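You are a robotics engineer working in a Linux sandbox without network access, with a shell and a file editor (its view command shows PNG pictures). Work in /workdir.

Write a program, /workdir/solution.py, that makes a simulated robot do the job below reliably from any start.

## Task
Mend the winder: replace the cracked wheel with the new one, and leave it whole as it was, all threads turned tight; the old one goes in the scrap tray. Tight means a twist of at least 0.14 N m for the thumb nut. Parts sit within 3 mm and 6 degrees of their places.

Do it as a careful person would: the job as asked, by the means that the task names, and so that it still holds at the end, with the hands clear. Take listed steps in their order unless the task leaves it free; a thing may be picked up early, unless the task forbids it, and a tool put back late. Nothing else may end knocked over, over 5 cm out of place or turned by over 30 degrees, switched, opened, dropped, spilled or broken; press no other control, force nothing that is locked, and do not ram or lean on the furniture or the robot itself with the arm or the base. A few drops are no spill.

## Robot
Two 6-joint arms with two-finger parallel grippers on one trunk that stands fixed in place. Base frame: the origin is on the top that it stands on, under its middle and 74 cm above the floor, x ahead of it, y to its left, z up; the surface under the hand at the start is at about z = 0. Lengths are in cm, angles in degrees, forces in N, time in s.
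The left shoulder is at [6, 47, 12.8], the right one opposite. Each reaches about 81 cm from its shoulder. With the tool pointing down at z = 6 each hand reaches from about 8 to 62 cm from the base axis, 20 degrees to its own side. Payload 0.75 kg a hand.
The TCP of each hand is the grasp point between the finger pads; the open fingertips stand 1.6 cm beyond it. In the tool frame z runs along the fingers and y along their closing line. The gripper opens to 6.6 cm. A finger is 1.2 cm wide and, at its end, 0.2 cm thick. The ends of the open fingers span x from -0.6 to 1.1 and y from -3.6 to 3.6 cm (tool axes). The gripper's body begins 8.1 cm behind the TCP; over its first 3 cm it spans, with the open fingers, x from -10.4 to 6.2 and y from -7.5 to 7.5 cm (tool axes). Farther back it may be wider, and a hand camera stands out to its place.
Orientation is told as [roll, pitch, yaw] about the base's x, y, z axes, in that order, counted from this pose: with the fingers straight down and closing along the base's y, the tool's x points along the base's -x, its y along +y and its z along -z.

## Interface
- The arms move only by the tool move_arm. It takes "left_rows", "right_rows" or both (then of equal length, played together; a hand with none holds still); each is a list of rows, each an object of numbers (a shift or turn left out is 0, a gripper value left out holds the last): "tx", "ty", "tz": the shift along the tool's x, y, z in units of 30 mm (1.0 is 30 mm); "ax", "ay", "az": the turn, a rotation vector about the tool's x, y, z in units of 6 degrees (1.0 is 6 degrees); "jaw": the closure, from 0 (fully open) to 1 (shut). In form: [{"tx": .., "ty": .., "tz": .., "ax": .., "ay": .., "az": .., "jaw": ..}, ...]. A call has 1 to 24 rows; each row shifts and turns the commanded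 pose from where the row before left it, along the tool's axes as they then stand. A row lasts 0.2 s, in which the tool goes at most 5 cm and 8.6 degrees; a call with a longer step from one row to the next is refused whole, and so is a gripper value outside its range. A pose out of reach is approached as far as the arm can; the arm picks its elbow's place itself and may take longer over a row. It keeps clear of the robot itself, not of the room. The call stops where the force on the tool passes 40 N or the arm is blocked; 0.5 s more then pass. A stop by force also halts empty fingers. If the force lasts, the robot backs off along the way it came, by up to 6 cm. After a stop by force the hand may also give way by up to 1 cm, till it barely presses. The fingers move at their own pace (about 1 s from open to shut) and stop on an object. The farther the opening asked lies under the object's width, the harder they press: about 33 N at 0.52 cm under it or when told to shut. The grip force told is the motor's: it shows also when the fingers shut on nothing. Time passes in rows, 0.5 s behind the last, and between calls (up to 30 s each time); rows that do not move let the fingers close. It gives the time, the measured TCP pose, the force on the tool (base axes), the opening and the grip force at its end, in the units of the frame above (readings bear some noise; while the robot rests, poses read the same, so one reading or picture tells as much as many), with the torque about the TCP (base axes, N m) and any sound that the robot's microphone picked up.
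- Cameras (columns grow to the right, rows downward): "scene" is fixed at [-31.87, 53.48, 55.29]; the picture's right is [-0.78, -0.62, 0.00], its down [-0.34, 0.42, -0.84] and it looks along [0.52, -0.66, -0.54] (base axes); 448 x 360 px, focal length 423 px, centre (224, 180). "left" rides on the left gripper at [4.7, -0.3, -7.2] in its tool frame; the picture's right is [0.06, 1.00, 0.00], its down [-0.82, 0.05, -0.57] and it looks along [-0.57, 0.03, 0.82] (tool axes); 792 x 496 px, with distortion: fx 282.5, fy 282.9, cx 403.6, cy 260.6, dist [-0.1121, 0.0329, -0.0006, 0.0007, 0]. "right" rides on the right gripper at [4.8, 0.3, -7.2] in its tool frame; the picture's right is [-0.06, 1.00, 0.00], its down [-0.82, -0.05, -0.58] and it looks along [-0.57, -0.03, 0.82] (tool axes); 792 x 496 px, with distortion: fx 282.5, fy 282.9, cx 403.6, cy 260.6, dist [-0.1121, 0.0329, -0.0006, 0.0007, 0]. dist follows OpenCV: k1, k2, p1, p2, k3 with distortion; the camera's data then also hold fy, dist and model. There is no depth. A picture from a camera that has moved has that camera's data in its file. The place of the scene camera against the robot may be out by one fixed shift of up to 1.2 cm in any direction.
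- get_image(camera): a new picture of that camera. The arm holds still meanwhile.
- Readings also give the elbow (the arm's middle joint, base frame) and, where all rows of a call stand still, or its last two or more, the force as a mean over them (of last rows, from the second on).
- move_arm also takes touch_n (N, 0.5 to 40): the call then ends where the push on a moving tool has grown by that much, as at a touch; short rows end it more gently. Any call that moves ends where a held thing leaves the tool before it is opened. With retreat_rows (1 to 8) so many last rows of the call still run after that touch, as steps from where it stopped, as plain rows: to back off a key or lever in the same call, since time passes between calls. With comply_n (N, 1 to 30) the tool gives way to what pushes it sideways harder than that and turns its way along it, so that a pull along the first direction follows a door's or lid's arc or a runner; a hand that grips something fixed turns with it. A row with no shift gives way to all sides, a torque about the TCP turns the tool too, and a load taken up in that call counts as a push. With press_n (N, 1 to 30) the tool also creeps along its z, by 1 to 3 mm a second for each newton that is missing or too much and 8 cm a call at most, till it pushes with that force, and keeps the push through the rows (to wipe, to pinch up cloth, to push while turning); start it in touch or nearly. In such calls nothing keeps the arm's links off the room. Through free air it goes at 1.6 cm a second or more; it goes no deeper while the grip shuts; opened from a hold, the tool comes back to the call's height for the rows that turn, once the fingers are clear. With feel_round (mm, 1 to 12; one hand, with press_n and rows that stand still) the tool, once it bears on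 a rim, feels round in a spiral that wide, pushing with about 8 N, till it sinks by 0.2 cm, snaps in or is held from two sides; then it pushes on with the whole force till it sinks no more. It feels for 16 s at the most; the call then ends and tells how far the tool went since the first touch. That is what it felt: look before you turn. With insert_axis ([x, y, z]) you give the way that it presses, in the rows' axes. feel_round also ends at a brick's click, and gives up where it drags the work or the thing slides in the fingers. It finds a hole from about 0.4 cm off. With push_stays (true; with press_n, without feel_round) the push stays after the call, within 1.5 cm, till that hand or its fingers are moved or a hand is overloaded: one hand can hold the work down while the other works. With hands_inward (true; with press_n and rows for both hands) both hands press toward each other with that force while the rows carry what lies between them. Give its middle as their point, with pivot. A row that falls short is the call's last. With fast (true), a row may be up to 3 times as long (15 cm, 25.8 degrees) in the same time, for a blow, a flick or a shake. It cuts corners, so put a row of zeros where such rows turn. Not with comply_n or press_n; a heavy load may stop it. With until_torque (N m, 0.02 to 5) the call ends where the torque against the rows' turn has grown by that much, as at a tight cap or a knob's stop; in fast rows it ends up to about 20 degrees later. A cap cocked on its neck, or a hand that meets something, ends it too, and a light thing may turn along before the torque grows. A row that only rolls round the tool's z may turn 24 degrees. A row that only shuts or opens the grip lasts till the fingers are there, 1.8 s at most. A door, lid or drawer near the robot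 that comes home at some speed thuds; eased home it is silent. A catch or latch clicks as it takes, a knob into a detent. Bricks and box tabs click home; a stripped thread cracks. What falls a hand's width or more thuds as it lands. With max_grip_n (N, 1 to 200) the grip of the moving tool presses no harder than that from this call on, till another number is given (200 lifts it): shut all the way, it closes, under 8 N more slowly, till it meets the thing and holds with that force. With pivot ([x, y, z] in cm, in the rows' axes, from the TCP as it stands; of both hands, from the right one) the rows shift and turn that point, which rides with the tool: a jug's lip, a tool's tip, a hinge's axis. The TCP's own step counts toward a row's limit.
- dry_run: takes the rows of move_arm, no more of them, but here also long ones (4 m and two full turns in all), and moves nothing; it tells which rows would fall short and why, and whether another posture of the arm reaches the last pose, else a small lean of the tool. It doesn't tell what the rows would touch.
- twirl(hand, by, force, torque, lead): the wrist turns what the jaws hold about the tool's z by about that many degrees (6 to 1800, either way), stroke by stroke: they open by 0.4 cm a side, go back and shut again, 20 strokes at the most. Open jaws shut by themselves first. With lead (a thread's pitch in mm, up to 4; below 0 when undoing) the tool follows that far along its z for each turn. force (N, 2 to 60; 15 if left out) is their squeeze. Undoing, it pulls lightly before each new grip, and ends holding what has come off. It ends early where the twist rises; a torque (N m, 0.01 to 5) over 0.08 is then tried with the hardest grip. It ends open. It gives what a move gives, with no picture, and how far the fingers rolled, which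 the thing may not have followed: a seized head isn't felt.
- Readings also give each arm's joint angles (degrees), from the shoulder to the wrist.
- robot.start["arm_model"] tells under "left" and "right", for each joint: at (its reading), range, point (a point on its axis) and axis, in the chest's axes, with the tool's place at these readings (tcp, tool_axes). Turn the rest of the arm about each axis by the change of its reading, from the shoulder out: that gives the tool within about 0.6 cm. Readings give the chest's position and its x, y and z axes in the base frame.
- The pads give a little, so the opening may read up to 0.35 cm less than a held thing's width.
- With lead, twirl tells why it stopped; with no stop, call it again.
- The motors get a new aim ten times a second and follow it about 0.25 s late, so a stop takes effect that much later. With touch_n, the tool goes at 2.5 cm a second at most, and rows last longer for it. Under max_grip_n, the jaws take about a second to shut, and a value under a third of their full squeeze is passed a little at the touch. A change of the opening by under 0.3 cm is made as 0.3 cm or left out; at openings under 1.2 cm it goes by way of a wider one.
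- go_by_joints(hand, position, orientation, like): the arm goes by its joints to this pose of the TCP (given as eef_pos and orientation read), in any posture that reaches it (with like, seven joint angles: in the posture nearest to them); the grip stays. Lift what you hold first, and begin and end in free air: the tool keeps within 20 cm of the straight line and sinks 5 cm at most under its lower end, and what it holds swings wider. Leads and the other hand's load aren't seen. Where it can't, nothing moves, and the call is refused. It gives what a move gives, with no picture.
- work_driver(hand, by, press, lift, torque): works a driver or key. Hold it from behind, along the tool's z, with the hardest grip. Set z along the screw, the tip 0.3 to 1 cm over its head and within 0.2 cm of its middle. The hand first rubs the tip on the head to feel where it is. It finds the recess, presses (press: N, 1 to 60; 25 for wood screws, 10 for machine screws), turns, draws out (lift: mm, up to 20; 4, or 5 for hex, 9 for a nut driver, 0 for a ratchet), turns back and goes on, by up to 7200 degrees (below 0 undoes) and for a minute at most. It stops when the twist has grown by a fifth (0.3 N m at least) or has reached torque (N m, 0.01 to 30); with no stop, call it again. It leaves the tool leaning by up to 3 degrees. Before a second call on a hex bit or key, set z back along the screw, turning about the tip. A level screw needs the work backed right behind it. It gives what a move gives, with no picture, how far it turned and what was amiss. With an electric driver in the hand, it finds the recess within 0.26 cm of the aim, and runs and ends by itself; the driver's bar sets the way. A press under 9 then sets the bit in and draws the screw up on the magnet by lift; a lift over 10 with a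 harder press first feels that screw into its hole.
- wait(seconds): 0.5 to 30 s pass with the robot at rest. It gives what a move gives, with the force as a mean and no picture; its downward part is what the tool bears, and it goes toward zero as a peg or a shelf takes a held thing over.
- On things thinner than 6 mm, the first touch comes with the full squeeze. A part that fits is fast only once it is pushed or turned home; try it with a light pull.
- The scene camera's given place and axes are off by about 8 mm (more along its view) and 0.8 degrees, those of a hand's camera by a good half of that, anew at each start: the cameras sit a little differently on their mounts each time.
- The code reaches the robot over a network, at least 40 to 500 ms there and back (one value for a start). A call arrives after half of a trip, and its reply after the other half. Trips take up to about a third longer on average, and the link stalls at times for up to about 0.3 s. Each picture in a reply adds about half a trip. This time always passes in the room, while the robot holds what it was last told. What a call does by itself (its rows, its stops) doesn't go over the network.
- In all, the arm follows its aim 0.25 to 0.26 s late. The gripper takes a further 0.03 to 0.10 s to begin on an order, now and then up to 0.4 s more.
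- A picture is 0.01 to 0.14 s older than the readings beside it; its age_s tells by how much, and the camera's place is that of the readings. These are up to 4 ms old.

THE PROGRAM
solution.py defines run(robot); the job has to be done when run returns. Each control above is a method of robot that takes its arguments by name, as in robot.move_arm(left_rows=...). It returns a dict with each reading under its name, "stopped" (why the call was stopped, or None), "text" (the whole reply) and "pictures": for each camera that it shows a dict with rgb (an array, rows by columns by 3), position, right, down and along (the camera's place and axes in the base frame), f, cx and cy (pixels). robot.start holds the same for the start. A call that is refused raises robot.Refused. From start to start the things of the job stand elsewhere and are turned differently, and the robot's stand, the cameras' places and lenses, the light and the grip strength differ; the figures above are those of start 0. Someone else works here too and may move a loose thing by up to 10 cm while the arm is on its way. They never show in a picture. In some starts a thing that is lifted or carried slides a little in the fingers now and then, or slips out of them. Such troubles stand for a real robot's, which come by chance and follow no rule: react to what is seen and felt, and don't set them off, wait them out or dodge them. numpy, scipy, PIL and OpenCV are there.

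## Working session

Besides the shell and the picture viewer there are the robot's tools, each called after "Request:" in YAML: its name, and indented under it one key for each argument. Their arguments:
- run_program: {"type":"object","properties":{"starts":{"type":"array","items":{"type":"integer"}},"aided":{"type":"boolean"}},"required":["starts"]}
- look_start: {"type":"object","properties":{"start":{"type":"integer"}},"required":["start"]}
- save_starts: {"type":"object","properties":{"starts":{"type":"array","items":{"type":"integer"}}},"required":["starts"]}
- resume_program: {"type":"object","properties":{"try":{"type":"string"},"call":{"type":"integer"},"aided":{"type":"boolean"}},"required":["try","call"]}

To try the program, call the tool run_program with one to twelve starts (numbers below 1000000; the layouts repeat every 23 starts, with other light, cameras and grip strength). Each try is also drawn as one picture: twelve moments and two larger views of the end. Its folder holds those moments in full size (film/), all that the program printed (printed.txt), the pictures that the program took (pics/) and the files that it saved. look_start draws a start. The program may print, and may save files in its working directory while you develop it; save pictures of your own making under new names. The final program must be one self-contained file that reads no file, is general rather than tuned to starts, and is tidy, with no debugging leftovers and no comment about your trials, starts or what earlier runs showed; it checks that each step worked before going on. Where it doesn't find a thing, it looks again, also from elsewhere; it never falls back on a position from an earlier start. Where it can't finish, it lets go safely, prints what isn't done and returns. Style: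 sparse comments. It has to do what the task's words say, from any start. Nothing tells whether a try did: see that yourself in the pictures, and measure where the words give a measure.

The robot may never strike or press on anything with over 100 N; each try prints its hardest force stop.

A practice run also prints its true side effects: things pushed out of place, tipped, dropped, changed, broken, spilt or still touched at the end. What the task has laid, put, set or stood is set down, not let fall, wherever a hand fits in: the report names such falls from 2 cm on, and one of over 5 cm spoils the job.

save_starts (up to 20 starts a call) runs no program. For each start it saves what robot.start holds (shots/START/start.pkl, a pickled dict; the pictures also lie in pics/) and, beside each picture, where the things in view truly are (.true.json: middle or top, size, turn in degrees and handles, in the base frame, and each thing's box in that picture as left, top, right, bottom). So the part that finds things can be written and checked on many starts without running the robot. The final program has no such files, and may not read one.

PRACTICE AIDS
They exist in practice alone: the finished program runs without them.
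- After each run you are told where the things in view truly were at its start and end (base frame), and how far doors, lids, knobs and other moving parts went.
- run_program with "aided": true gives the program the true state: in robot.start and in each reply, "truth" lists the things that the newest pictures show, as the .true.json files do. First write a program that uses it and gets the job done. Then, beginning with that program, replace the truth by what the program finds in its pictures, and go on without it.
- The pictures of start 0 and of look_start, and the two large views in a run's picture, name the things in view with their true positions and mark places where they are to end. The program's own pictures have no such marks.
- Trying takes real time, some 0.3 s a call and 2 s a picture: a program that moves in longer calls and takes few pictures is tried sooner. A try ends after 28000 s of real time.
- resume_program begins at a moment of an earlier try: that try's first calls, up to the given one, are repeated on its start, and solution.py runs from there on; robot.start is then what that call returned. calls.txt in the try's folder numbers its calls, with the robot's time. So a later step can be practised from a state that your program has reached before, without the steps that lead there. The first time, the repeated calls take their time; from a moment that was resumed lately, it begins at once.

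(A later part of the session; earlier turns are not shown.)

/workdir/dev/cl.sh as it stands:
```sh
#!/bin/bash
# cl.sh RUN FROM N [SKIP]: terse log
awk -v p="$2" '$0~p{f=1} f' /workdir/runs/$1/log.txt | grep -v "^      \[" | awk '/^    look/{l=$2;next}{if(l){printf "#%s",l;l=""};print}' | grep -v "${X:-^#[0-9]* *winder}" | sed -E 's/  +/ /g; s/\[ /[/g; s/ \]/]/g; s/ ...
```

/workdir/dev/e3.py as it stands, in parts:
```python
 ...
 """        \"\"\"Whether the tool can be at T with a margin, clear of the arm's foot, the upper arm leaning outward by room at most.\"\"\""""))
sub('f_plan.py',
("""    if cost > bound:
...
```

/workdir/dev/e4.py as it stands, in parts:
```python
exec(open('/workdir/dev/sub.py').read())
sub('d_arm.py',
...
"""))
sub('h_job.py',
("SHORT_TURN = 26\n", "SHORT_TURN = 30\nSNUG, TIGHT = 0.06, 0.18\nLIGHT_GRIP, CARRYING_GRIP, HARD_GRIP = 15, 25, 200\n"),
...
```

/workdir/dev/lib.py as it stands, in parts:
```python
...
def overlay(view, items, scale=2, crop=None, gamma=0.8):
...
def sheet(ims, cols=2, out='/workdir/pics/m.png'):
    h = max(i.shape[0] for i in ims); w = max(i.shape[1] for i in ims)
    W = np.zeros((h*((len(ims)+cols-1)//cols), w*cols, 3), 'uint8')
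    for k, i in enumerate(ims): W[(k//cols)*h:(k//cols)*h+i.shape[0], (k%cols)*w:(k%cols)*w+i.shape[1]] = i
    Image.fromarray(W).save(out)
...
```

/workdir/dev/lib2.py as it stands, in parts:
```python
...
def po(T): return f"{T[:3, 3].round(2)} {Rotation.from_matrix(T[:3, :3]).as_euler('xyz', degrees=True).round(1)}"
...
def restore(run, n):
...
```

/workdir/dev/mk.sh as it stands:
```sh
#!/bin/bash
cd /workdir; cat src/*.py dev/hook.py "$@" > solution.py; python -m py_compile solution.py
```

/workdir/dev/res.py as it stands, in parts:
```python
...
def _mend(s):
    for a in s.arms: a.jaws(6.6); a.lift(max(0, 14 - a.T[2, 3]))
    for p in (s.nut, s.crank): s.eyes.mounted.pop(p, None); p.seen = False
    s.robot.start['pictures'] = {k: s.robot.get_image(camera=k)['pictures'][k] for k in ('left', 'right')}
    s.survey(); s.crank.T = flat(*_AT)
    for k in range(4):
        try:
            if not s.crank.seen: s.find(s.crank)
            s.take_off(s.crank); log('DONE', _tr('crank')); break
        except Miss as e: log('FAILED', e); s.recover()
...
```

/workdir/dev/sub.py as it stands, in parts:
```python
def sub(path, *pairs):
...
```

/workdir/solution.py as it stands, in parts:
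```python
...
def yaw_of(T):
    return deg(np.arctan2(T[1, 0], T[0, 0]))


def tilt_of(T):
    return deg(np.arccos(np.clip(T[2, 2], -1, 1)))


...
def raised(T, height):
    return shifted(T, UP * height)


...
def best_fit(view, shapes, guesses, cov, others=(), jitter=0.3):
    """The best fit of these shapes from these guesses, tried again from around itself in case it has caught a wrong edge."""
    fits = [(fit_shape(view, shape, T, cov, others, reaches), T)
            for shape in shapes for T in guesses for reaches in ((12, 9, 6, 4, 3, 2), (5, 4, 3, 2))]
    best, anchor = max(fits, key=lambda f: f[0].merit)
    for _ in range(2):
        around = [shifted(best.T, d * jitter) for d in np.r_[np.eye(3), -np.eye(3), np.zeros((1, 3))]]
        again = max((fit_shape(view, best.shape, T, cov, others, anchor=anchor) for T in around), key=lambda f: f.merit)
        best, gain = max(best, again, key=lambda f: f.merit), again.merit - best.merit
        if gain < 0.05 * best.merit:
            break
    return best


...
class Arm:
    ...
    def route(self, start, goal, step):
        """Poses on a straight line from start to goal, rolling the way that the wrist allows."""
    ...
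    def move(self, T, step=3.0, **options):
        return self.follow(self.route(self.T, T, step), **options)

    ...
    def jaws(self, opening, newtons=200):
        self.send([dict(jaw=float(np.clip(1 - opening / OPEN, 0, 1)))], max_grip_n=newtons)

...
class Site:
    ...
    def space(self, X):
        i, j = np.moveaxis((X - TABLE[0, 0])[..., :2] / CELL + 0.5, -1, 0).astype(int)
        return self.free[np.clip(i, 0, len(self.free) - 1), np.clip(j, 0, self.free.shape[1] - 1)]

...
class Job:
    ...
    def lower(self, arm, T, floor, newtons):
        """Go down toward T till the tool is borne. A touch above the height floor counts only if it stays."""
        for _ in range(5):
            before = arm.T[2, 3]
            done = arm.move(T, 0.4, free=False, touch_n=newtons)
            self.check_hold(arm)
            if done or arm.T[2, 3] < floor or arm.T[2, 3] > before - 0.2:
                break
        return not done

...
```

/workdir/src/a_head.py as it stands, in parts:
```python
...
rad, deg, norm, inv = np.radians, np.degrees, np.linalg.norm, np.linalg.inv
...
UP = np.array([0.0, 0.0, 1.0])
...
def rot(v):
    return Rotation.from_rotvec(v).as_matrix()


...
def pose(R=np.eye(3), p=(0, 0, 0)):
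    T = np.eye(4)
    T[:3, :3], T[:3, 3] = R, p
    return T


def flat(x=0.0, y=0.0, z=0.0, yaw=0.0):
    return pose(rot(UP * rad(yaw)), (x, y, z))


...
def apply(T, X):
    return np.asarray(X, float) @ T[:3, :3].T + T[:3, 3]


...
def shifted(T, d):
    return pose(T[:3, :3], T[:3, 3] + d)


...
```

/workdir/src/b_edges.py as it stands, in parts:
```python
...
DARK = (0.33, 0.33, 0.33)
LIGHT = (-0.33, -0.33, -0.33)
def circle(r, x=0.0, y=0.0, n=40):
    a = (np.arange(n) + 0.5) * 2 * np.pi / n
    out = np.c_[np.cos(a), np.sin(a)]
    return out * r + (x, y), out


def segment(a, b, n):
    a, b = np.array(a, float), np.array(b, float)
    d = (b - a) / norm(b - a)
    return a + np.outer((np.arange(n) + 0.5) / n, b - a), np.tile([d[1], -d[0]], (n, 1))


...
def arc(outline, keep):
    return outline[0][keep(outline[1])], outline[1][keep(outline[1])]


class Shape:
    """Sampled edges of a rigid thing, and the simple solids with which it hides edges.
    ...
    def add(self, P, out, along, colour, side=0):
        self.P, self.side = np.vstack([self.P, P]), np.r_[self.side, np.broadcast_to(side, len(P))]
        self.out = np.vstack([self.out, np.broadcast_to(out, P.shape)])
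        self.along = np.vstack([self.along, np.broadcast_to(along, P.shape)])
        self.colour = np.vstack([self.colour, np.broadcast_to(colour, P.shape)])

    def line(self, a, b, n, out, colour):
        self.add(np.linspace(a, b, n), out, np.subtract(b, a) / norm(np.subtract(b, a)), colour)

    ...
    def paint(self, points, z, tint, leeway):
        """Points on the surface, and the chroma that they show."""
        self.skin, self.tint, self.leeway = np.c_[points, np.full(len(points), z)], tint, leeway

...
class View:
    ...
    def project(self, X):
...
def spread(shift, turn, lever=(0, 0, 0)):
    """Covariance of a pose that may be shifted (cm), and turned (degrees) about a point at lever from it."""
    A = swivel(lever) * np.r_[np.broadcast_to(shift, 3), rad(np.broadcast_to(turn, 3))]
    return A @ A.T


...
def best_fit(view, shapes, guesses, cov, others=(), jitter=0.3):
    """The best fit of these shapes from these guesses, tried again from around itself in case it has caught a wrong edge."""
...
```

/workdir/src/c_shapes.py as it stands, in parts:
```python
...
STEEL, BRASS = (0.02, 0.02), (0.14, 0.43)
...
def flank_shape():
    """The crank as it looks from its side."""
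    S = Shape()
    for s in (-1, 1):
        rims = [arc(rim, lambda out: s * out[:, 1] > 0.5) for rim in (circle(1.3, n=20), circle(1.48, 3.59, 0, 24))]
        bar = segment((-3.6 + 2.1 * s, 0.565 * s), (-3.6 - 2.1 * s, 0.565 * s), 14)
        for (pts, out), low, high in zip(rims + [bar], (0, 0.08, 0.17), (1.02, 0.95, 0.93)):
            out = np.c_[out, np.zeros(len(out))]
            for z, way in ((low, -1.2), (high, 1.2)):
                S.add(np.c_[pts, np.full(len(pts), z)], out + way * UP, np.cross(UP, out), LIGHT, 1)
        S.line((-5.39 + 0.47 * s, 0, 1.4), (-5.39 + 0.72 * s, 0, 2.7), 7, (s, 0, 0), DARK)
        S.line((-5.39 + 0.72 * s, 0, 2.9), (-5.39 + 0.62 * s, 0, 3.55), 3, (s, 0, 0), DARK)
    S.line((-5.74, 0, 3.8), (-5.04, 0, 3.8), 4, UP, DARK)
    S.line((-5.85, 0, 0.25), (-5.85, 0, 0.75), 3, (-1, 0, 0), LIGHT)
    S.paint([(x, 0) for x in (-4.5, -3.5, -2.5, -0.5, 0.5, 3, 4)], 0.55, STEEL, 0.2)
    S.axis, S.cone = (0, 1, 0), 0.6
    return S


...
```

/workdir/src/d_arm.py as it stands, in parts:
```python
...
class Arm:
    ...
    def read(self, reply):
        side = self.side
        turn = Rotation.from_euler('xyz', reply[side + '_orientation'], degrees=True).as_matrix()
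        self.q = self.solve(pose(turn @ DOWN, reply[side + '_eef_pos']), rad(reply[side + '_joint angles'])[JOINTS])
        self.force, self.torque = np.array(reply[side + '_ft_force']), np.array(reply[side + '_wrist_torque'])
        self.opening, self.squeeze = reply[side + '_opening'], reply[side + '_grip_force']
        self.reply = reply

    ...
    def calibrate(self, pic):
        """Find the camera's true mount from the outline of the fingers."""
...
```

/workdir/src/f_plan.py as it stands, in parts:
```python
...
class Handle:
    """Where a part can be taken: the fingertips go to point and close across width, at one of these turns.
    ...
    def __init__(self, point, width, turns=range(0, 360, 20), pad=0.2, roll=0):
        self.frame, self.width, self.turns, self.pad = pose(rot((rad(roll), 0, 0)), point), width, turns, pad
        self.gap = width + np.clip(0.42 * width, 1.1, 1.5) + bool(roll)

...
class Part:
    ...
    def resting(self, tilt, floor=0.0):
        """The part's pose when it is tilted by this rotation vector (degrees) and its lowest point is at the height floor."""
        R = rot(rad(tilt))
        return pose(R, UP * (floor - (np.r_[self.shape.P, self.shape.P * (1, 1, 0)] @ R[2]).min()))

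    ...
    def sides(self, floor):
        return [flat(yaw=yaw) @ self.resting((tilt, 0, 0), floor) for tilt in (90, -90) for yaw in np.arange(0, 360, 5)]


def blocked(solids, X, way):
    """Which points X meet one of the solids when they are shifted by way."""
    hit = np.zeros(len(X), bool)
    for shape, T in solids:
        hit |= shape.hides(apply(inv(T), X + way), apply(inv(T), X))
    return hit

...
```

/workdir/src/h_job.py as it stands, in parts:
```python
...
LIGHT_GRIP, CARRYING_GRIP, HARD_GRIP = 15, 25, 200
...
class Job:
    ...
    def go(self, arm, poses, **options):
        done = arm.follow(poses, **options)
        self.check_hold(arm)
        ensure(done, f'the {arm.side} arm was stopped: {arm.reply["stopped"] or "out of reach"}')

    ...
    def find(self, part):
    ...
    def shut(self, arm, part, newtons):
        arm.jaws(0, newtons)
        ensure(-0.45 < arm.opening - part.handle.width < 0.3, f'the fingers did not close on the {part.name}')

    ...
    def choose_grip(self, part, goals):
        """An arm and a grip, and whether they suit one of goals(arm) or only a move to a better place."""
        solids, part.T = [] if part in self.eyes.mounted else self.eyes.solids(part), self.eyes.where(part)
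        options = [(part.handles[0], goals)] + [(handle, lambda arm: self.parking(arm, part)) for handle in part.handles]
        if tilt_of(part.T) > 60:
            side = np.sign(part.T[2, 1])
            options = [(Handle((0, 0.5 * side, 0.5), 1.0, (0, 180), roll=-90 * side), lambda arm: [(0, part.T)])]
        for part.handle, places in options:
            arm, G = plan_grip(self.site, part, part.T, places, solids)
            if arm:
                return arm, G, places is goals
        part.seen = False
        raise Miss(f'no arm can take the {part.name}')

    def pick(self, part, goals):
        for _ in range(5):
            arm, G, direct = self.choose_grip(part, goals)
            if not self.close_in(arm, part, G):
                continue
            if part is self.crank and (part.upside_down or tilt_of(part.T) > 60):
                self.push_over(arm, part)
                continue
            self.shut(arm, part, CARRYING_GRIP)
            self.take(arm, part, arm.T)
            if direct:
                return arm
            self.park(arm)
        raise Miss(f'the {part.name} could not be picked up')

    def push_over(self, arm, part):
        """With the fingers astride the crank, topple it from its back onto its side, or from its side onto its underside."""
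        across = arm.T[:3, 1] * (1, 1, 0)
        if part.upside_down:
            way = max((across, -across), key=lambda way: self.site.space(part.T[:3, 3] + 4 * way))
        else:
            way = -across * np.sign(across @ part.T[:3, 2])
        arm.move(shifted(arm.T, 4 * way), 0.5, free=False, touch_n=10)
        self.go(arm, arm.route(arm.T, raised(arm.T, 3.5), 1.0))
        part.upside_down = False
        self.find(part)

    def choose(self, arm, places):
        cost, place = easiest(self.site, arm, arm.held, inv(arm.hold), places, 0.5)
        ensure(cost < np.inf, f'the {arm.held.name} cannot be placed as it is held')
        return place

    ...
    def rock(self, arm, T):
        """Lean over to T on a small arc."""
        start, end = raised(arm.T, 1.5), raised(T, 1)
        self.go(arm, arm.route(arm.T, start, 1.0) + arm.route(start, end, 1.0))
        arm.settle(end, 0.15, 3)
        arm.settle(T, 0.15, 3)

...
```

View /workdir/pics/m.png

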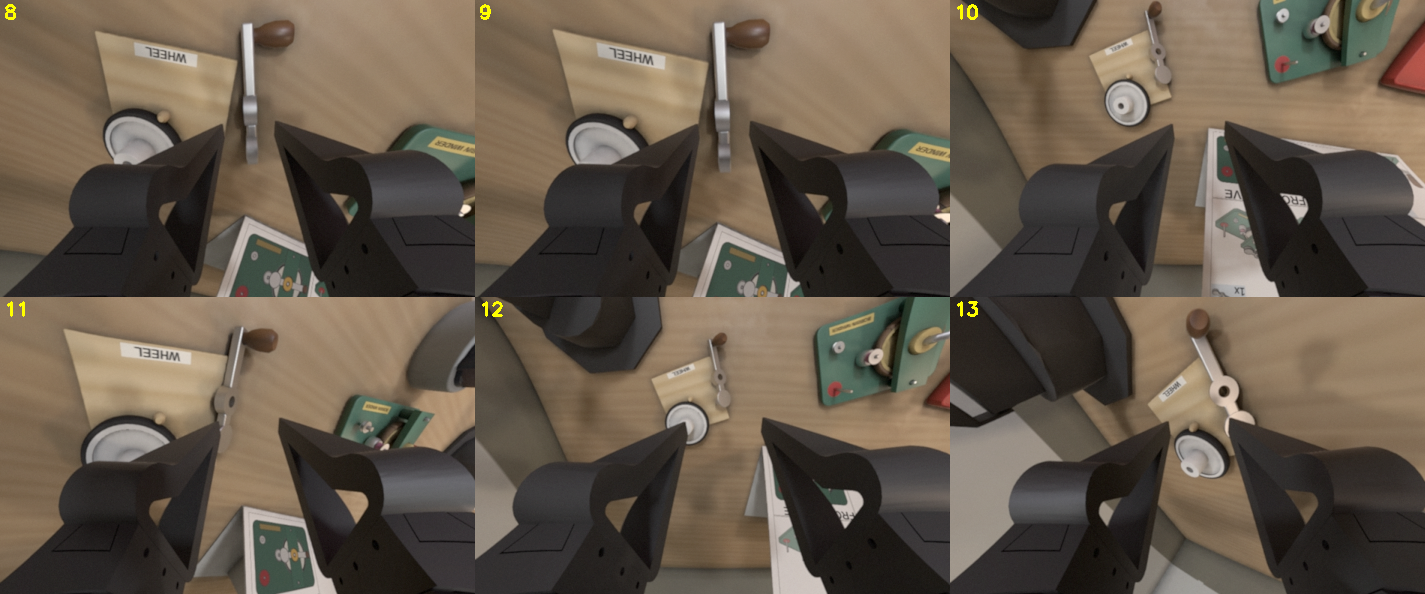

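```bash
cd /workdir && cat > dev/fl2.py <<'E'
exec(open('/workdir/dev/lib2.py').read())
def build(p, extra=None):
    S = Shape()
    for s in (-1, 1):
        rims = [arc(rim, lambda out: s * out[:, 1] > 0.5) for rim in (circle(1.3, n=20), circle(1.48, 3.59, 0, 24))]
        bar = segment((-3.6 + 2.1 * s, 0.565 * s), (-3.6 - 2.1 * s, 0.565 * s), 14)
        for (pts, out), low, high in zip(rims + [bar], (p['a0'], p['b0'], p['c0']), (1.03, p['b1'], p['c1'])):
            out = np.c_[out, np.zeros(len(out))]
            for z, way in ((low, -1.2), (high, 1.2)):
                S.add(np.c_[pts, np.full(len(pts), z)], out + way * UP, np.cross(UP, out), LIGHT, 1)
        S.line((-5.39 + p['r0'] * s, 0, 1.4), (-5.39 + p['r1'] * s, 0, 2.7), 4, (s, 0, 0), DARK)
        for x,y,w in ((p['e'], .565, -1),):
            S.add(np.array([(x, y*s, z) for z in (.35,.55,.75)]), (w*0.3, s, 0) , UP, LIGHT, 1) if False else None
    S.line((-5.7, 0, p['t']), (-5.08, 0, p['t']), 4, UP, DARK)
    S.paint([(x, 0) for x in (-4.5, -3.5, -2.5, -0.5, 0.5, 3, 4)], 0.55, STEEL, 0.2)
    S.axis, S.cone = (0, 1, 0), 0.6
    return S
par = dict(a0=0,b0=.08,b1=.95,c0=.17,c1=.93,r0=.55,r1=.82,t=3.8,e=-5.85)
data = [('034_start146', n, flat(21.6,9.6,1.4,1)) for n in (7,8,9,10,12,13,14,15,16,17,18)] + [('035_start155', n, flat(18.2,-26.6,1.45,30)) for n in (7,8,9)]
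obs=[]
for run,n,T in data:
    j,v,d = restore(run,n); T0 = T @ pose(rot((rad(-90),0,0)))
    f = best_fit(v,[build(par)],[T0, shifted(T0,(.4,0,0)), shifted(T0,(-.4,0,0))],spread((1,1,.3),(2,2,6)))
    g = best_fit(v,[flank_shape()],[T0, shifted(T0,(.4,0,0)), shifted(T0,(-.4,0,0))],spread((1,1,.3),(2,2,6)))
    print(run,n,round(f.support,2),round(g.support,2),po(f.T))
    if f.support>.55: obs.append(dict(s=[(v,0,[])],T=f.T,prior=inv(spread((1,1,.3),(2,2,6)))))
calibrate(build,par,['a0','b0','b1','c0','c1','r0','r1','t'],obs,(3,2,2,2))
ims=[]
for o in obs:
    v=o['s'][0][0]; f=best_fit(v,[build(par)],[o['T']],spread((1,1,.3),(2,2,6))); print(round(f.support,2),end=' ')
    uv=v.project(apply(f.T,f.shape.P)); lo=np.maximum(uv.min(0)-10,0); hi=uv.max(0)+10; s=420/(hi-lo).max()
    ims.append(overlay(v,[(f.shape,f.T)],s,(*lo,*hi)))
sheet(ims,7)
E
python dev/fl2.py
```

```text
034_start146 7 0.83 0.76 [21.76  9.63  1.39] [-90.1  -0.1   2.3]
034_start146 8 0.66 0.6 [21.84  9.61  1.41] [-89.7  -0.1   1.5]
034_start146 9 0.67 0.56 [21.75  9.54  1.21] [-90.3  -0.6   0.3]
034_start146 10 0.73 0.68 [21.58  9.7   1.39] [-90.1  -0.1   0.6]
034_start146 12 0.71 0.66 [21.78  9.67  1.39] [-90.2  -0.1   1.4]
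034_start146 13 0.8 0.71 [21.37  9.81  1.42] [-89.9   0.1   1.8]
034_start146 14 0.73 0.65 [21.75  9.53  1.39] [-90.1  -0.4   1.1]
034_start146 15 0.62 0.55 [21.83  9.54  1.43] [-89.7  -0.1   1.3]
034_start146 16 0.74 0.67 [21.85  9.51  1.39] [-90.1  -0.1   1. ]
034_start146 17 0.63 0.62 [21.65  9.59  1.39] [-90.   -0.3   0.5]
034_start146 18 0.66 0.57 [21.65  9.57  1.25] [-90.2  -0.5  -0.2]
035_start155 7 0.88 0.78 [ 18.35 -26.63   1.42] [-90.   -0.2  29.7]
035_start155 8 0.78 0.68 [ 18.3  -26.59   1.32] [-90.8  -0.6  30.1]
035_start155 9 0.8 0.63 [ 18.27 -26.61   1.34] [-90.7  -0.5  30.1]
mad 0.213 887
a0=-0.002(0.012), b0=0.047(0.015), b1=0.997(0.014), c0=0.252(0.014), c1=0.927(0.013), r0=0.542(0.015), r1=0.818(0.012), t=3.787(0.027)
0.94 0.92 0.87 0.94 0.91 0.86 0.95 0.85 0.92 0.92 0.85 0.91 0.71 0.72 
```

View /workdir/pics/m.png

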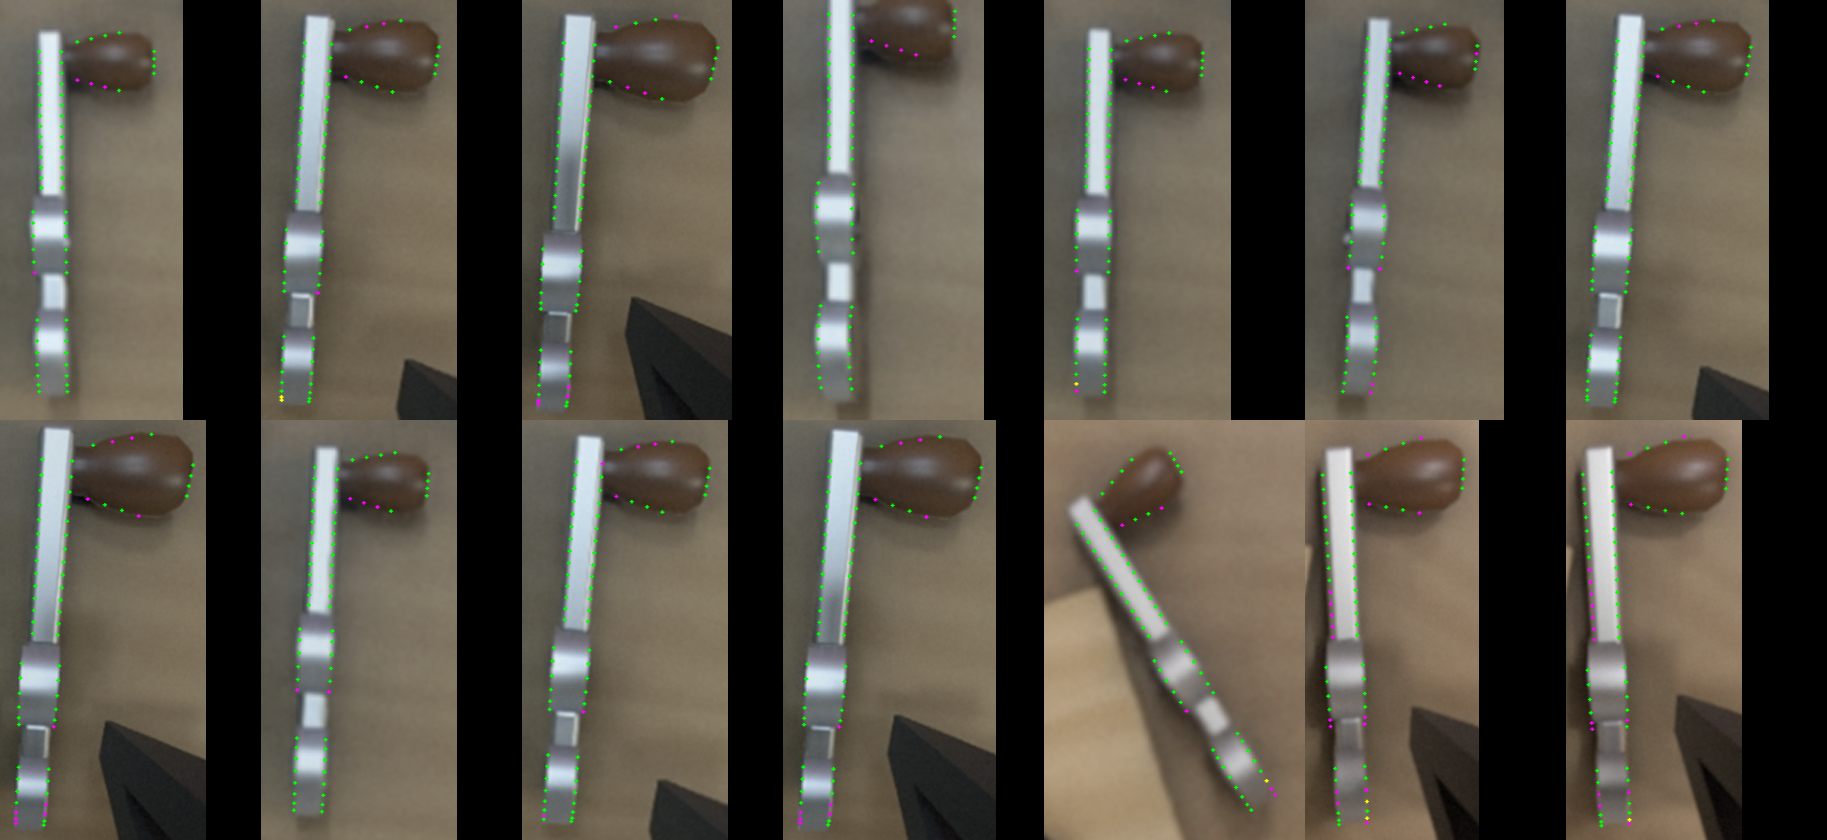

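```bash
cd /workdir && cat > /tmp/e.py <<'E'
exec(open('/workdir/dev/sub.py').read())
sub('c_shapes.py',
 ("(0, 0.08, 0.17), (1.02, 0.95, 0.93)", "(0, 0.05, 0.23), (1.03, 1.0, 0.93)"),
 ("""        S.line((-5.39 + 0.47 * s, 0, 1.4), (-5.39 + 0.72 * s, 0, 2.7), 7, (s, 0, 0), DARK)
        S.line((-5.39 + 0.72 * s, 0, 2.9), (-5.39 + 0.62 * s, 0, 3.55), 3, (s, 0, 0), DARK)
    S.line((-5.74, 0, 3.8), (-5.04, 0, 3.8), 4, UP, DARK)
    S.line((-5.85, 0, 0.25), (-5.85, 0, 0.75), 3, (-1, 0, 0), LIGHT)
""", """        S.line((-5.39 + 0.54 * s, 0, 1.4), (-5.39 + 0.82 * s, 0, 2.7), 4, (s, 0, 0), DARK)
    S.line((-5.7, 0, 3.79), (-5.08, 0, 3.79), 4, UP, DARK)
"""))
sub('h_job.py',
 (("    def push_over(", "    def choose(self"), '''    def push_over(self, arm, part):
        """With the fingers astride the overturned crank, sweep to and fro till it topples onto its underside."""
        across = arm.T[:3, 1] * (1, 1, 0)
        way = max((across, -across), key=lambda way: self.site.space(part.T[:3, 3] + 4 * way))
        for length in (5, -5):
            arm.move(shifted(arm.T, length * way), 0.5, free=False, touch_n=10)
        self.go(arm, arm.route(arm.T, raised(arm.T, 3.5), 1.0))
        part.upside_down = False
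        self.find(part)

'''))
E
python /tmp/e.py; cat dev/sub.py; grep -n "def push_over" -A12 src/h_job.py; sh dev/mk.sh dev/res.py && echo "_AT = (21, 12)" >> solution.py
```

```text
def sub(path, *pairs):
    path = path if '/' in path else '/workdir/src/' + path
    s = open(path).read()
    for old, new in pairs:
        if isinstance(old, tuple):
            assert s.count(old[0]) == 1, (s.count(old[0]), old[0]); i = s.index(old[0]); j = s.index(old[1], i + 1) if old[1] else len(s)
            s = s[:i] + new + s[j:]
        else:
            assert s.count(old) == 1, (s.count(old), old); s = s.replace(old, new)
    open(path, 'w').write(s)
218:    def push_over(self, arm, part):
219-        """With the fingers astride the overturned crank, sweep to and fro till it topples onto its underside."""
220-        across = arm.T[:3, 1] * (1, 1, 0)
221-        way = max((across, -across), key=lambda way: self.site.space(part.T[:3, 3] + 4 * way))
222-        for length in (5, -5):
223-            arm.move(shifted(arm.T, length * way), 0.5, free=False, touch_n=10)
224-        self.go(arm, arm.route(arm.T, raised(arm.T, 3.5), 1.0))
225-        part.upside_down = False
226-        self.find(part)
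227-
228-    def choose(self, arm, places):
229-        cost, place = easiest(self.site, arm, arm.held, inv(arm.hold), places, 0.5)
230-        ensure(cost < np.inf, f'the {arm.held.name} cannot be placed as it is held')
```

Request:
resume_program:
  try: "031_start146"
  call: 151
  aided: true

```text
start 146: the program ran to its end; ended at 897 s after 345 calls; force stops 0; side effects: none; picture: runs/036_start146/film.png
truly, at the start (base frame, cm): bobbin winder middle [19.2, -1.9, 3.8], turned -92.0 degrees; new wheel middle [16.8, -27.9, 2.5], turned 121.0 degrees; bearing bridge middle [19.3, 1.1, 4.1], turned -92.0 degrees; crank middle [19.3, 1.6, 7.2], turned -92.0 degrees; thumb nut middle [19.3, 1.1, 7.0], turned -92.0 degrees; cracked wheel middle [19.3, 1.1, 3.5], turned -92.0 degrees; scrap tray top [8.6, 21.7, 0.4], turned -95.0 degrees; winder leaflet middle [40.8, 2.6, 13.3], turned -93.0 degrees; spare wheel board middle [17.1, -21.8, 1.0], turned -64.0 degrees; scrap tray middle [8.6, 21.7, 1.3], turned -95.0 degrees
truly, at the end (base frame, cm): bobbin winder middle [19.2, -1.8, 3.8], turned -92.0 degrees; new wheel middle [16.8, -27.9, 2.5], turned 121.0 degrees; bearing bridge middle [19.3, 1.2, 4.1], turned -92.0 degrees; crank middle [26.8, 18.3, 1.3], turned -134.0 degrees; thumb nut middle [36.1, 37.6, 0.8], turned -34.0 degrees; cracked wheel middle [19.3, 1.2, 3.5], turned -92.0 degrees; scrap tray top [8.6, 21.7, 0.4], turned -95.0 degrees; winder leaflet middle [40.8, 2.6, 13.3], turned -93.0 degrees; spare wheel board middle [17.1, -21.8, 1.0], turned -64.0 degrees; scrap tray middle [8.6, 21.7, 1.3], turned -95.0 degrees
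The winder is mended and the cracked wheel is in the scrap tray.
```

```bash
cd /workdir && X=zzz dev/cl.sh 036_start146 'FIND crank' 200 | grep -E "search|MISS|DONE|plan" | head -24;  awk '/lower .* touched/{f++} f==1' runs/036_start146/log.txt | head -4 | cut -c1-200
```

```text
 search crank 20.0 ... True [21.8 9.7 1.5] [-91.9 -1.3 0.5] TRUE [21.2 12.0 -0.7] yaw 1 tilt 90
 plan crank [0. -0.5 0.5] ('left', array([-1.9, -1.3, 0.5])) 0.0s
#10 search crank 20.0 ... True [21.7 10.9 1.4] [-89.3 -2.8 -10.] TRUE [21.4 13. -0.7] yaw -10 tilt 90
 plan crank [0. -0.5 0.5] ('left', array([0.7, 0.2, -10.])) 0.1s
 search crank 20.0 ... True [21.5 11.7 1.7] [-90.8 0.3 -22.5] TRUE [21.6 13.8 -0.7] yaw -22 tilt 90
 plan crank [0. -0.5 0.5] ('left', array([-0.8, 0.3, -22.5])) 0.0s
 search crank 20.0 ... True [21.2 12.7 1.8] [-89.9 -0.2 -34.6] TRUE [21.8 14.7 -0.7] yaw -35 tilt 90
 plan crank [0. -0.5 0.5] ('left', array([0.1, -0.2, -34.6])) 0.0s
 search crank 20.0 ... True [21.4 13.7 1.8] [-90.6 0.1 -44.1] TRUE [22.3 15.5 -0.7] yaw -44 tilt 90
 plan crank [0. -0.5 0.5] ('left', array([-0.6, 0.1, -44.1])) 0.0s
#22 search crank 20.0 ... True [21.7 14.6 1.6] [-91.3 0.1 -57.1] TRUE [23.0 16.0 -0.7] yaw -56 tilt 90
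!! MISS in take_off : the crank could not be picked up ...
 plan crank [0. -0.5 0.5] ('left', array([-1.3, 0.1, -57.1])) 0.0s
#25 search crank 20.0 ... True [22.2 15.2 1.9] [-91.3 0.3 -70.5] TRUE [23.6 16.4 -0.7] yaw -71 tilt 90
 plan crank [0. -0.5 0.5] ('left', array([-1.3, 0.3, -70.5])) 0.0s
#28 search crank 20.0 ... True [23.0 16.3 1.4] [-91. -2.1 -85.4] TRUE [24.6 16.7 -0.7] yaw -85 tilt 90
 plan crank [0. -0.5 0.5] ('left', array([-1. , -2.1, -85.4])) 0.1s
#31 search crank 20.0 ... True [23.7 16.6 1.7] [-91.1 -0.3 -101.] TRUE [25.5 16.6 -0.7] yaw -101 tilt 90
 plan crank [0. -0.5 0.5] ('left', array([1.1, 0.3, 79.])) 0.1s
#34 search crank 20.0 ... True [24.8 17.5 1.6] [-92.7 -0.8 -108.1] TRUE [26.3 16.5 -0.7] yaw -108 tilt 90
 plan crank [0. -0.5 0.5] ('left', array([2.7, 0.8, 71.9])) 0.1s
#37 search crank 20.0 ... True [23.8 17.1 1.7] [-91.6 -0.4 -103.1] TRUE [25.4 17.0 -0.7] yaw -103 tilt 90
!! MISS in take_off : the crank could not be picked up ...
 plan crank [0. -0.5 0.5] ('left', array([1.6, 0.4, 76.9])) 0.1s
  lower left  3.7 10.0 touched False dz 0.06 
      [324] l [22.1   9.93  3.43] [ 1.6 -1.5  1.2] F [ 2.4 -6.3 -2.7] Mz 0.05 op 3.05 0.1 
      [325] l [22.08 10.03  3.52] [ 1.8 -1.6  1.1] F [ 3.  -7.5 -2.8] Mz 0.16 op 3.05 0.1 
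      [328] l [22.01 14.82  3.78] [ 1.4 -1.8  0.9] F [ 2.7 -6.9 -1.4] Mz 0.16 op 3.05 0.2 
```

```bash
cd /workdir && ls -d src*; for r in 033_start155 033_start153 033_start152 033_start151 033_start149; do echo == $r; grep -n "plan crank \[ *0\. *-\?0\.5" runs/$r/log.txt | head -3; done; ls runs/033_start155 | head -5; cat dev/side.py
```

```text
src
src_bak1
src_bak2
src_bak3
src_bak4
== 033_start155
== 033_start153
== 033_start152
== 033_start151
== 033_start149
bare.pkl
calls.txt
film
film.png
log.txt


# ---- dev: leave the nut upside down after taking it off
_to = Job.take_off; _FL = [0]
def _take_off(s, part):
    if part is s.nut and part in s.eyes.mounted and not _FL[0]:
        arm = s.unscrew(); _FL[0] = 1; s.turn_over(arm); return
    _to(s, part)
Job.take_off = _take_off
_to2 = Job.take_off; _SD = [0]
def _take_off2(s, part):
    if part is s.crank and not _SD[0]:
        _SD[0] = 1
        arm = s.pick(part, lambda arm: s.parking(arm, part))
        opts = []
        for c, P in s.parking(arm, part):
            for tilt in (80, -80):
                T = P @ part.resting((tilt, 0, 0)) @ inv(arm.hold)
                T = raised(T, max(0.5, 1.5 - s.site.headroom(T)))
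                if arm.reaches(T, 2) and arm.reaches(s.site.aloft(T, arm.hull()), 2) and s.site.clearance([T]) > 3 and s.site.headroom(T) > 1: opts.append((c + T[2, 3], T))
        if opts:
            T = min(opts, key=first)[1]
            s.travel(arm, T); s.go(arm, arm.route(arm.T, T, 1.0)); arm.jaws(6.6); arm.held = None; part.T, part.seen = T @ arm.hold, False
            s.go(arm, arm.route(arm.T, T @ pose(p=(0, 0, -5)), 1.0)); log('  DROP crank'); return
        log('no side option'); return s.park(arm)
    _to2(s, part)
Job.take_off = _take_off2
```

```bash
cd /workdir && grep -n "plan crank" runs/033_start155/log.txt | cut -c1-120 | head; awk '/DROP crank/{f=1} f' runs/033_start155/log.txt | awk '/PUT_ON crank/{f=1} f' | grep -v winder | sed -E 's/  +/ /g; s/( [01]\.[0-9]+\/[0-9]+){5,}/ .../' | cut -c1-190 | sed -n 14,42p
```

```text
279:  plan crank [0.   0.   0.25] ('right', array([  0. ,  15. , -52.1])) 0.2s
312:  plan crank [0.   0.   0.25] None 0.5s
313:  plan crank [0.   0.   0.25] None 0.5s
314:  plan crank [ 0.   -0.2   0.52] None 0.2s
315:  plan crank [0.   0.2  0.52] ('right', array([-0.5,  4. , 29.5])) 0.3s
531:  plan crank [0.   0.   0.25] None 0.3s
532:  plan crank [0.   0.   0.25] None 0.4s
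533:  plan crank [ 0.   -0.2   0.52] None 0.1s
534:  plan crank [0.   0.2  0.52] ('right', array([  0.4,   3.4, -10.5])) 0.3s
555:  plan crank [0.   0.   0.25] None 0.4s
 look 71 right
 refit crank 0.55/44 False TRUE [ 15.84 -18.02 -0.7 ] yaw -13 tilt 90
 search crank 12.0 ... False TRUE [ 15.84 -18.02 -0.7 ] yaw -13 tilt 90
!! MISS in close_in : the crank is not where it was ...
RECOVER t=565
 [580] r [ 15.74 -19.55 5.28] [ -1.3 3.2 -13.5] F [-0.3 0.1 1.9] Mz 0.0 op 4.26 0.2 
 [581] r [ 15.75 -19.63 10.3 ] [ -0.9 3. -13.3] F [-0.9 0.4 -3.9] Mz 0.05 op 4.26 0.1 
FIND crank t=581
 [583] r [ 24.63 -14.86 23.47] [-0.4 10.5 -0.6] F [-5.3 -4.8 -3.2] Mz -0.15 op 4.26 0.1 
 look 72 right
 search crank 20.0 ... True [ 15.7 -20.07 1.43] [-90.4 -3.6 -13.7] TRUE [ 15.84 -18.02 -0.7 ] yaw -13 tilt 90
PUT_ON crank t=583
 plan crank [0. 0. 0.25] None 0.4s
 plan crank [0. 0. 0.25] None 0.5s
 plan crank [ 0. -0.2 0.52] None 0.1s
 plan crank [0. 0.2 0.52] ('right', array([ 0.4, 3.6, 166.3])) 0.5s
 CLOSE_IN right crank t=583
 [606] r [ 15.3 -19.34 10.49] [ -0.1 4.1 166.3] F [ 2.5 6.1 -0.4] Mz -0.09 op 4.26 0.0 
 [607] r [ 15.28 -19.35 10.49] [ -0.2 4.1 167. ] F [ 2.1 3.5 -1.7] Mz 0.07 op 2.76 0.0 
 look 73 right
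 refit crank 0.68/49 True [ 15.91 -19.9 1.31] [-91. -5.3 -13.8] TRUE [ 15.84 -18.02 -0.7 ] yaw -13 tilt 90
 [608] r [ 15.59 -19.18 5.17] [ 1.4 5.1 166.5] F [ 0.9 -0.2 3. ] Mz 0.07 op 2.76 0.0 
 look 74 right
 refit crank 0.63/46 True [ 15.83 -19.9 1.48] [-92.2 -6. -13. ] TRUE [ 15.84 -18.02 -0.7 ] yaw -13 tilt 90
 [610] r [ 15.45 -19.17 5.51] [ 2.2 6.1 167. ] F [-0.7 -2.8 -1.8] Mz 0.07 op 2.76 0.1 
 [610] r [ 15.3 -19.09 5.53] [ 2.1 6.2 166.9] F [ 0.5 -3.2 -1. ] Mz 0.07 op 2.76 0.0 
 [612] r [ 15.43 -19.25 2.84] [ 2.2 6.2 167.5] F [0. 0.2 2.5] Mz 0.07 op 2.76 0.0 
 lower right 3.0 10.0 touched False dz 0.02 
 [613] r [ 15.52 -19.27 2.84] [ 2.2 5.8 167.1] F [-2.4 -4.9 -0.9] Mz -0.03 op 2.76 0.0 
```

```bash
cd /workdir && sed -n 318,372p runs/033_start155/log.txt | grep -v winder | sed -E 's/  +/ /g; s/( [01]\.[0-9]+\/[0-9]+){5,}/ .../' | cut -c1-170 | tail -28
```

```text
 SET_DOWN right t=426
 [428] r [ 16.18 -21.26 6.01] [37.8 20.5 0.5] F [0.1 0.1 2.5] Mz 0.06 op 0.96 25.1 
 [431] r [ 16.31 -20.82 2.44] [38.8 20.2 1. ] F [ 0.3 1.6 -0.4] Mz -0.06 op 0.96 25.3 stopped in row 12 (right hand): the force on the tool changed by as mu
 lower right 2.6 6.0 touched True dz 1.80 [ 15.59 -20.55 1.51] [-54.2 0.2 -15. ]
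 RELEASE right t=431
 [432] r [ 16.44 -20.59 2.68] [39.4 20.1 0.7] F [1.1 4. 1.5] Mz -0.1 op 3.69 0.0 
 [433] r [ 16.26 -20.95 2.71] [38.4 20.1 1. ] F [ 0.9 1.1 -4.8] Mz -0.06 op 3.75 0.0 
 [434] r [ 15.75 -22.42 4.76] [38.7 20. 1.2] F [ 3.8 3.3 -2.5] Mz -0.04 op 3.78 0.1 
 look 42 right
 refit crank 0.38/32 False TRUE [ 15.84 -18.02 -0.7 ] yaw -13 tilt 90
 search crank 12.0 ... True [ 15.72 -19.98 1.72] [-89.6 -2.6 -10.5] TRUE [ 15.84 -18.02 -0.7 ] yaw -13 tilt 90
 [441] r [ 15.76 -22.46 4.81] [39. 20.1 1.2] F [ 1.6 3.8 -0.8] Mz -0.09 op 4.77 0.1 
 [442] r [ 15.72 -22.51 9.65] [39.1 19.8 1.4] F [-0.4 0.1 -5.6] Mz 0.0 op 4.77 0.1 
TAKE_OFF bearing bridge t=442
 plan bearing bridge [0. 0. 0.2] ('left', array([-0. , 9. , 14.2])) 0.1s
 CLOSE_IN left bearing bridge t=442
 [444] r [ 27.1 -35.01 23.55] [ 0.2 10.9 -0.2] F [-5.2 -0.9 -3.5] Mz -0.08 op 4.77 0.0 
 [447] l [15.51 2.02 11.07] [ 1. 8.4 13.9] F [-1.9 7.8 -1.6] Mz -0.09 op 4.89 0.0 
 [448] l [15.54 1.9 11.12] [ 1. 8.3 14.3] F [-1.4 8.7 -1.7] Mz -0.07 op 5.61 0.0 
 look 43 left
 refit bearing bridge 0.87/91 True w[-0. -0.02 3.56] [ 0. 0. -0.] TRUEw [-0.01 -0.02 3.6 ] yaw 0 tilt 0
 [450] l [15.76 1.5 7.83] [ 0. 8.6 14.5] F [-0.3 -0.9 2.8] Mz 0.08 op 5.61 0.0 
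 look 44 left
 refit bearing bridge 0.86/82 True w[-0. -0.03 3.6 ] [ 0. 0. -0.2] TRUEw [-0.01 -0.02 3.6 ] yaw 0 tilt 0
 [451] l [15.6 1.69 7.83] [ 0.5 8.9 14. ] F [ 1.9 -7.3 -1.1] Mz 0.08 op 5.61 0.0 
 [452] l [15.67 1.54 7.98] [-0.2 8.9 14. ] F [ 3.3 -9.7 -0.5] Mz 0.09 op 5.61 0.1 
 [453] l [15.54 1.68 8.01] [-0.1 9.1 13.6] F [ 3.2 -9.2 -1.1] Mz -0.02 op 5.61 0.1 
 [455] l [15.6 1.62 5.35] [-0.2 9. 13.4] F [ 0. -2.2 2. ] Mz 0.03 op 5.61 0.0 
```

```bash
cd /workdir && sh dev/mk.sh dev/res.py && echo "_AT = (39, 30)" >> solution.py && sed -i 's/for k in range(4):/for k in range(1):/; s/        for _ in range(5):\n            arm, G/XX/' solution.py && python - <<'E'
s=open('/workdir/solution.py').read()
s=s.replace("        for _ in range(5):\n            arm, G, direct","        for _ in range(2):\n            arm, G, direct")
open('/workdir/solution.py','w').write(s)
E
```

```text
(no output)
```

Request:
resume_program:
  try: "033_start154"
  call: 163
  aided: true

```text
start 154: the program ran to its end; ended at 498 s after 53 calls; force stops 0; side effects: none; picture: runs/037_start154/film.png
truly, at the start (base frame, cm): bobbin winder middle [16.6, -5.0, 3.8], turned -92.0 degrees; new wheel middle [26.2, -27.0, 2.4], turned 34.0 degrees; bearing bridge middle [16.7, -2.0, 4.1], turned -92.0 degrees; crank middle [16.7, -1.5, 7.2], turned -92.0 degrees; thumb nut middle [16.7, -2.0, 7.0], turned -92.0 degrees; cracked wheel middle [16.7, -2.0, 3.5], turned -92.0 degrees; scrap tray top [16.1, 22.2, 0.4], turned -125.0 degrees; winder leaflet middle [44.4, -8.0, 13.3], turned -94.0 degrees; spare wheel board middle [20.2, -25.3, 1.0], turned -100.0 degrees; scrap tray middle [16.1, 22.2, 1.3], turned -125.0 degrees
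truly, at the end (base frame, cm): bobbin winder middle [16.6, -5.0, 3.8], turned -92.0 degrees; new wheel middle [26.2, -27.0, 2.4], turned 34.0 degrees; bearing bridge middle [16.7, -2.0, 4.1], turned -92.0 degrees; crank middle [39.1, 30.0, 1.3], turned 95.0 degrees; thumb nut middle [44.8, -41.7, 0.8], turned -132.0 degrees; cracked wheel middle [16.7, -2.0, 3.5], turned -92.0 degrees; scrap tray top [16.1, 22.2, 0.4], turned -125.0 degrees; spare wheel board middle [20.2, -25.3, 1.0], turned -100.0 degrees; scrap tray middle [16.1, 22.2, 1.3], turned -125.0 degrees; winder leaflet middle [44.4, -8.0, 13.3], turned -94.0 degrees
The winder is mended and the cracked wheel is in the scrap tray.
```

```bash
cd /workdir && X=zzz dev/cl.sh 037_start154 'FIND crank' 200 | grep -E "search|refit|MISS|DONE|plan|lower" | head -24; python dev/ov.py 037_start154 7 8 9 10 11 12 -r -s 0.6
```

```text
#7 search crank 20.0 ... True [39.2 31.1 -0.2] [0. 0. 125.9] TRUE [39.2 30.4 -2.8] yaw 124 tilt 164
 plan crank [0. 0. 0.2] ('left', array([0. , 0. , -30.1])) 0.2s
#8 refit crank 0.57/54 False TRUE [39.2 30.4 -2.8] yaw 124 tilt 164
 search crank 12.0 ... True [39.5 30.5 1.2] [1.3 14.7 125.9] TRUE [39.2 30.4 -2.8] yaw 124 tilt 164
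#9 refit crank 0.90/85 True [39.5 30.5 1.4] [3.9 16.9 125.2] TRUE [39.2 30.4 -2.8] yaw 124 tilt 164
 lower left 3.4 10.0 touched False dz -0.1 
#10 search crank 20.0 ... True [38.6 30.6 1.2] [88.5 -3.2 97.6] TRUE [40.1 30.6 -0.7] yaw 96 tilt 90
 plan crank [0. 0.5 0.5] ('left', array([1.5, 3.2, -82.4])) 0.0s
#11 refit crank 0.76/52 True [38.4 30.3 1.3] [88.4 -1.8 97.2] TRUE [40.1 30.6 -0.7] yaw 96 tilt 90
#12 refit crank 0.61/39 True [38.4 30.3 1.3] [89. -2.5 97.] TRUE [40.1 30.6 -0.7] yaw 96 tilt 90
 lower left 3.7 10.0 touched False dz -0.1 
#13 search crank 20.0 ... True [37.2 30.8 1.5] [92.4 0.7 96.4] TRUE [39.0 30.5 -0.7] yaw 95 tilt 90
!! MISS in take_off : the crank could not be picked up ...
```

View /workdir/pics/m.png

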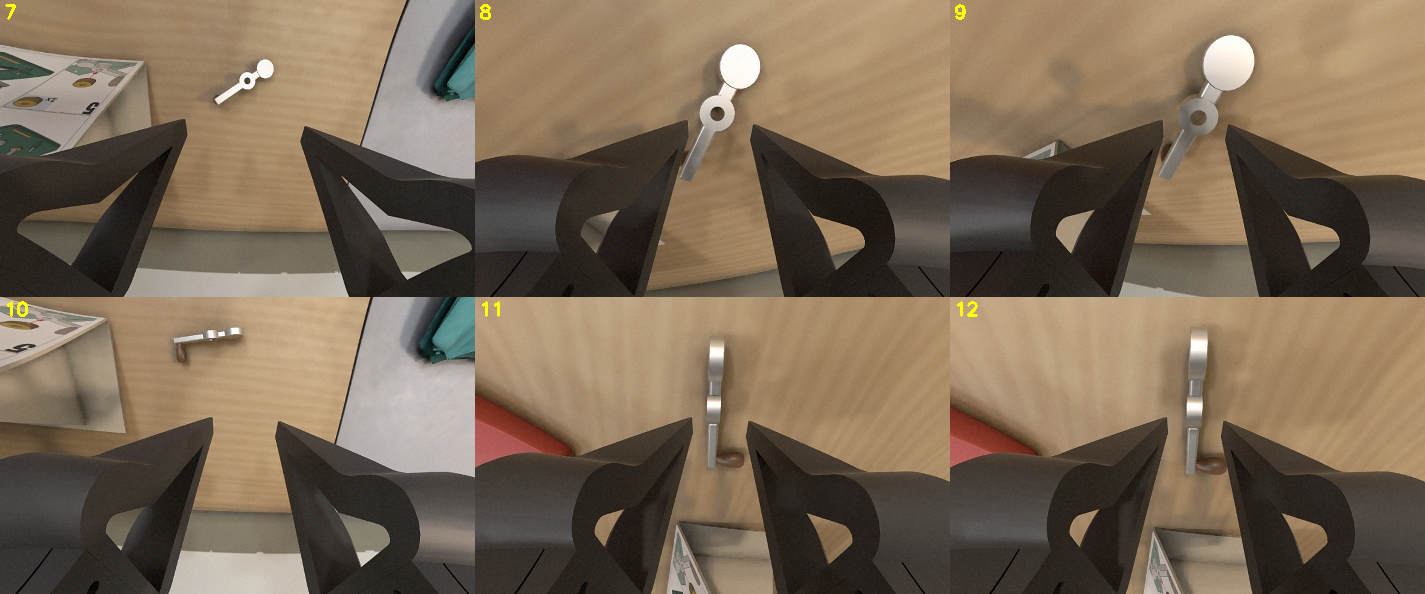

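```bash
cd /workdir && cat > /tmp/e.py <<'E'
exec(open('/workdir/dev/sub.py').read())
sub('h_job.py',
 ("""        if tilt_of(part.T) > 60:
            side = np.sign(part.T[2, 1])
            options = [(Handle((0, 0.5 * side, 0.5), 1.0, (0, 180), roll=-90 * side), lambda arm: [(0, part.T)])]
""", """        if part.on_side():
            side = np.sign(part.T[2, 1])
            options = [(Handle((-5.39, -0.45 * side, 2.8), 1.6, (90, -90), roll=-90 * side), lambda arm: [(0, part.rolled_back())])]
"""),
 ("""            if part is self.crank and (part.upside_down or tilt_of(part.T) > 60):
                self.push_over(arm, part)
""", """            if part is self.crank and (part.upside_down or part.on_side()):
                self.set_right(arm, part)
"""),
 (("    def push_over(", "        self.go(arm, arm.route(arm.T, raised(arm.T, 3.5), 1.0))\n        part.upside"), '''    def set_right(self, arm, part):
        """Roll the crank by its knob from its side onto its underside, or push it from its back onto its side."""
        if part.on_side():
            self.shut(arm, part, CARRYING_GRIP)
            self.rock(arm, part.rolled_back() @ inv(part.T) @ arm.T)
            arm.jaws(part.handle.gap + 1)
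        else:
            across = arm.T[:3, 1] * (1, 1, 0)
            way = max((across, -across), key=lambda way: self.site.space(part.T[:3, 3] + 4 * way))
            arm.move(shifted(arm.T, 4.5 * way), 0.5, free=False, touch_n=10)
'''))
sub('f_plan.py',
 ("""for tilt in (90, -90) for yaw in np.arange(0, 360, 5)]
""", """for tilt in (90, -90) for yaw in np.arange(0, 360, 5)]

    def on_side(self):
        return tilt_of(self.T) > 60 and any(face.axis[1] for face in self.faces)

    def rolled_back(self):
        \"\"\"The pose from which a part that lies on its side falls back onto its underside.\"\"\"
        return flat(*apply(self.T, 1.5 * UP)[:2], 0, yaw_of(self.T)) @ self.resting((30 * np.sign(self.T[2, 1]), 0, 0), 0.2)
"""),
 (" + bool(roll)", ""))
E
python /tmp/e.py; sh dev/mk.sh dev/res.py && echo "_AT = (21, 12)" >> solution.py; sed -i 's/for k in range(4):/for k in range(2):/' solution.py
```

```text
(no output)
```

Request:
resume_program:
  try: "031_start146"
  call: 151
  aided: true

```text
start 146: the program ran to its end; ended at 324 s after 28 calls; force stops 0; side effects: none; picture: runs/038_start146/film.png
truly, at the start (base frame, cm): bobbin winder middle [19.2, -1.9, 3.8], turned -92.0 degrees; new wheel middle [16.8, -27.9, 2.5], turned 121.0 degrees; bearing bridge middle [19.3, 1.1, 4.1], turned -92.0 degrees; crank middle [19.3, 1.6, 7.2], turned -92.0 degrees; thumb nut middle [19.3, 1.1, 7.0], turned -92.0 degrees; cracked wheel middle [19.3, 1.1, 3.5], turned -92.0 degrees; scrap tray top [8.6, 21.7, 0.4], turned -95.0 degrees; winder leaflet middle [40.8, 2.6, 13.3], turned -93.0 degrees; spare wheel board middle [17.1, -21.8, 1.0], turned -64.0 degrees; scrap tray middle [8.6, 21.7, 1.3], turned -95.0 degrees
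truly, at the end (base frame, cm): bobbin winder middle [19.2, -1.8, 3.8], turned -92.0 degrees; new wheel middle [16.8, -27.9, 2.5], turned 121.0 degrees; bearing bridge middle [19.3, 1.2, 4.1], turned -92.0 degrees; crank middle [20.7, 12.0, 1.3], turned 1.0 degrees; thumb nut middle [36.1, 37.6, 0.8], turned -34.0 degrees; cracked wheel middle [19.3, 1.2, 3.5], turned -92.0 degrees; scrap tray top [8.6, 21.7, 0.4], turned -95.0 degrees; winder leaflet middle [40.8, 2.6, 13.3], turned -93.0 degrees; spare wheel board middle [17.1, -21.8, 1.0], turned -64.0 degrees; scrap tray middle [8.6, 21.7, 1.3], turned -95.0 degrees
The winder is mended and the cracked wheel is in the scrap tray.
```

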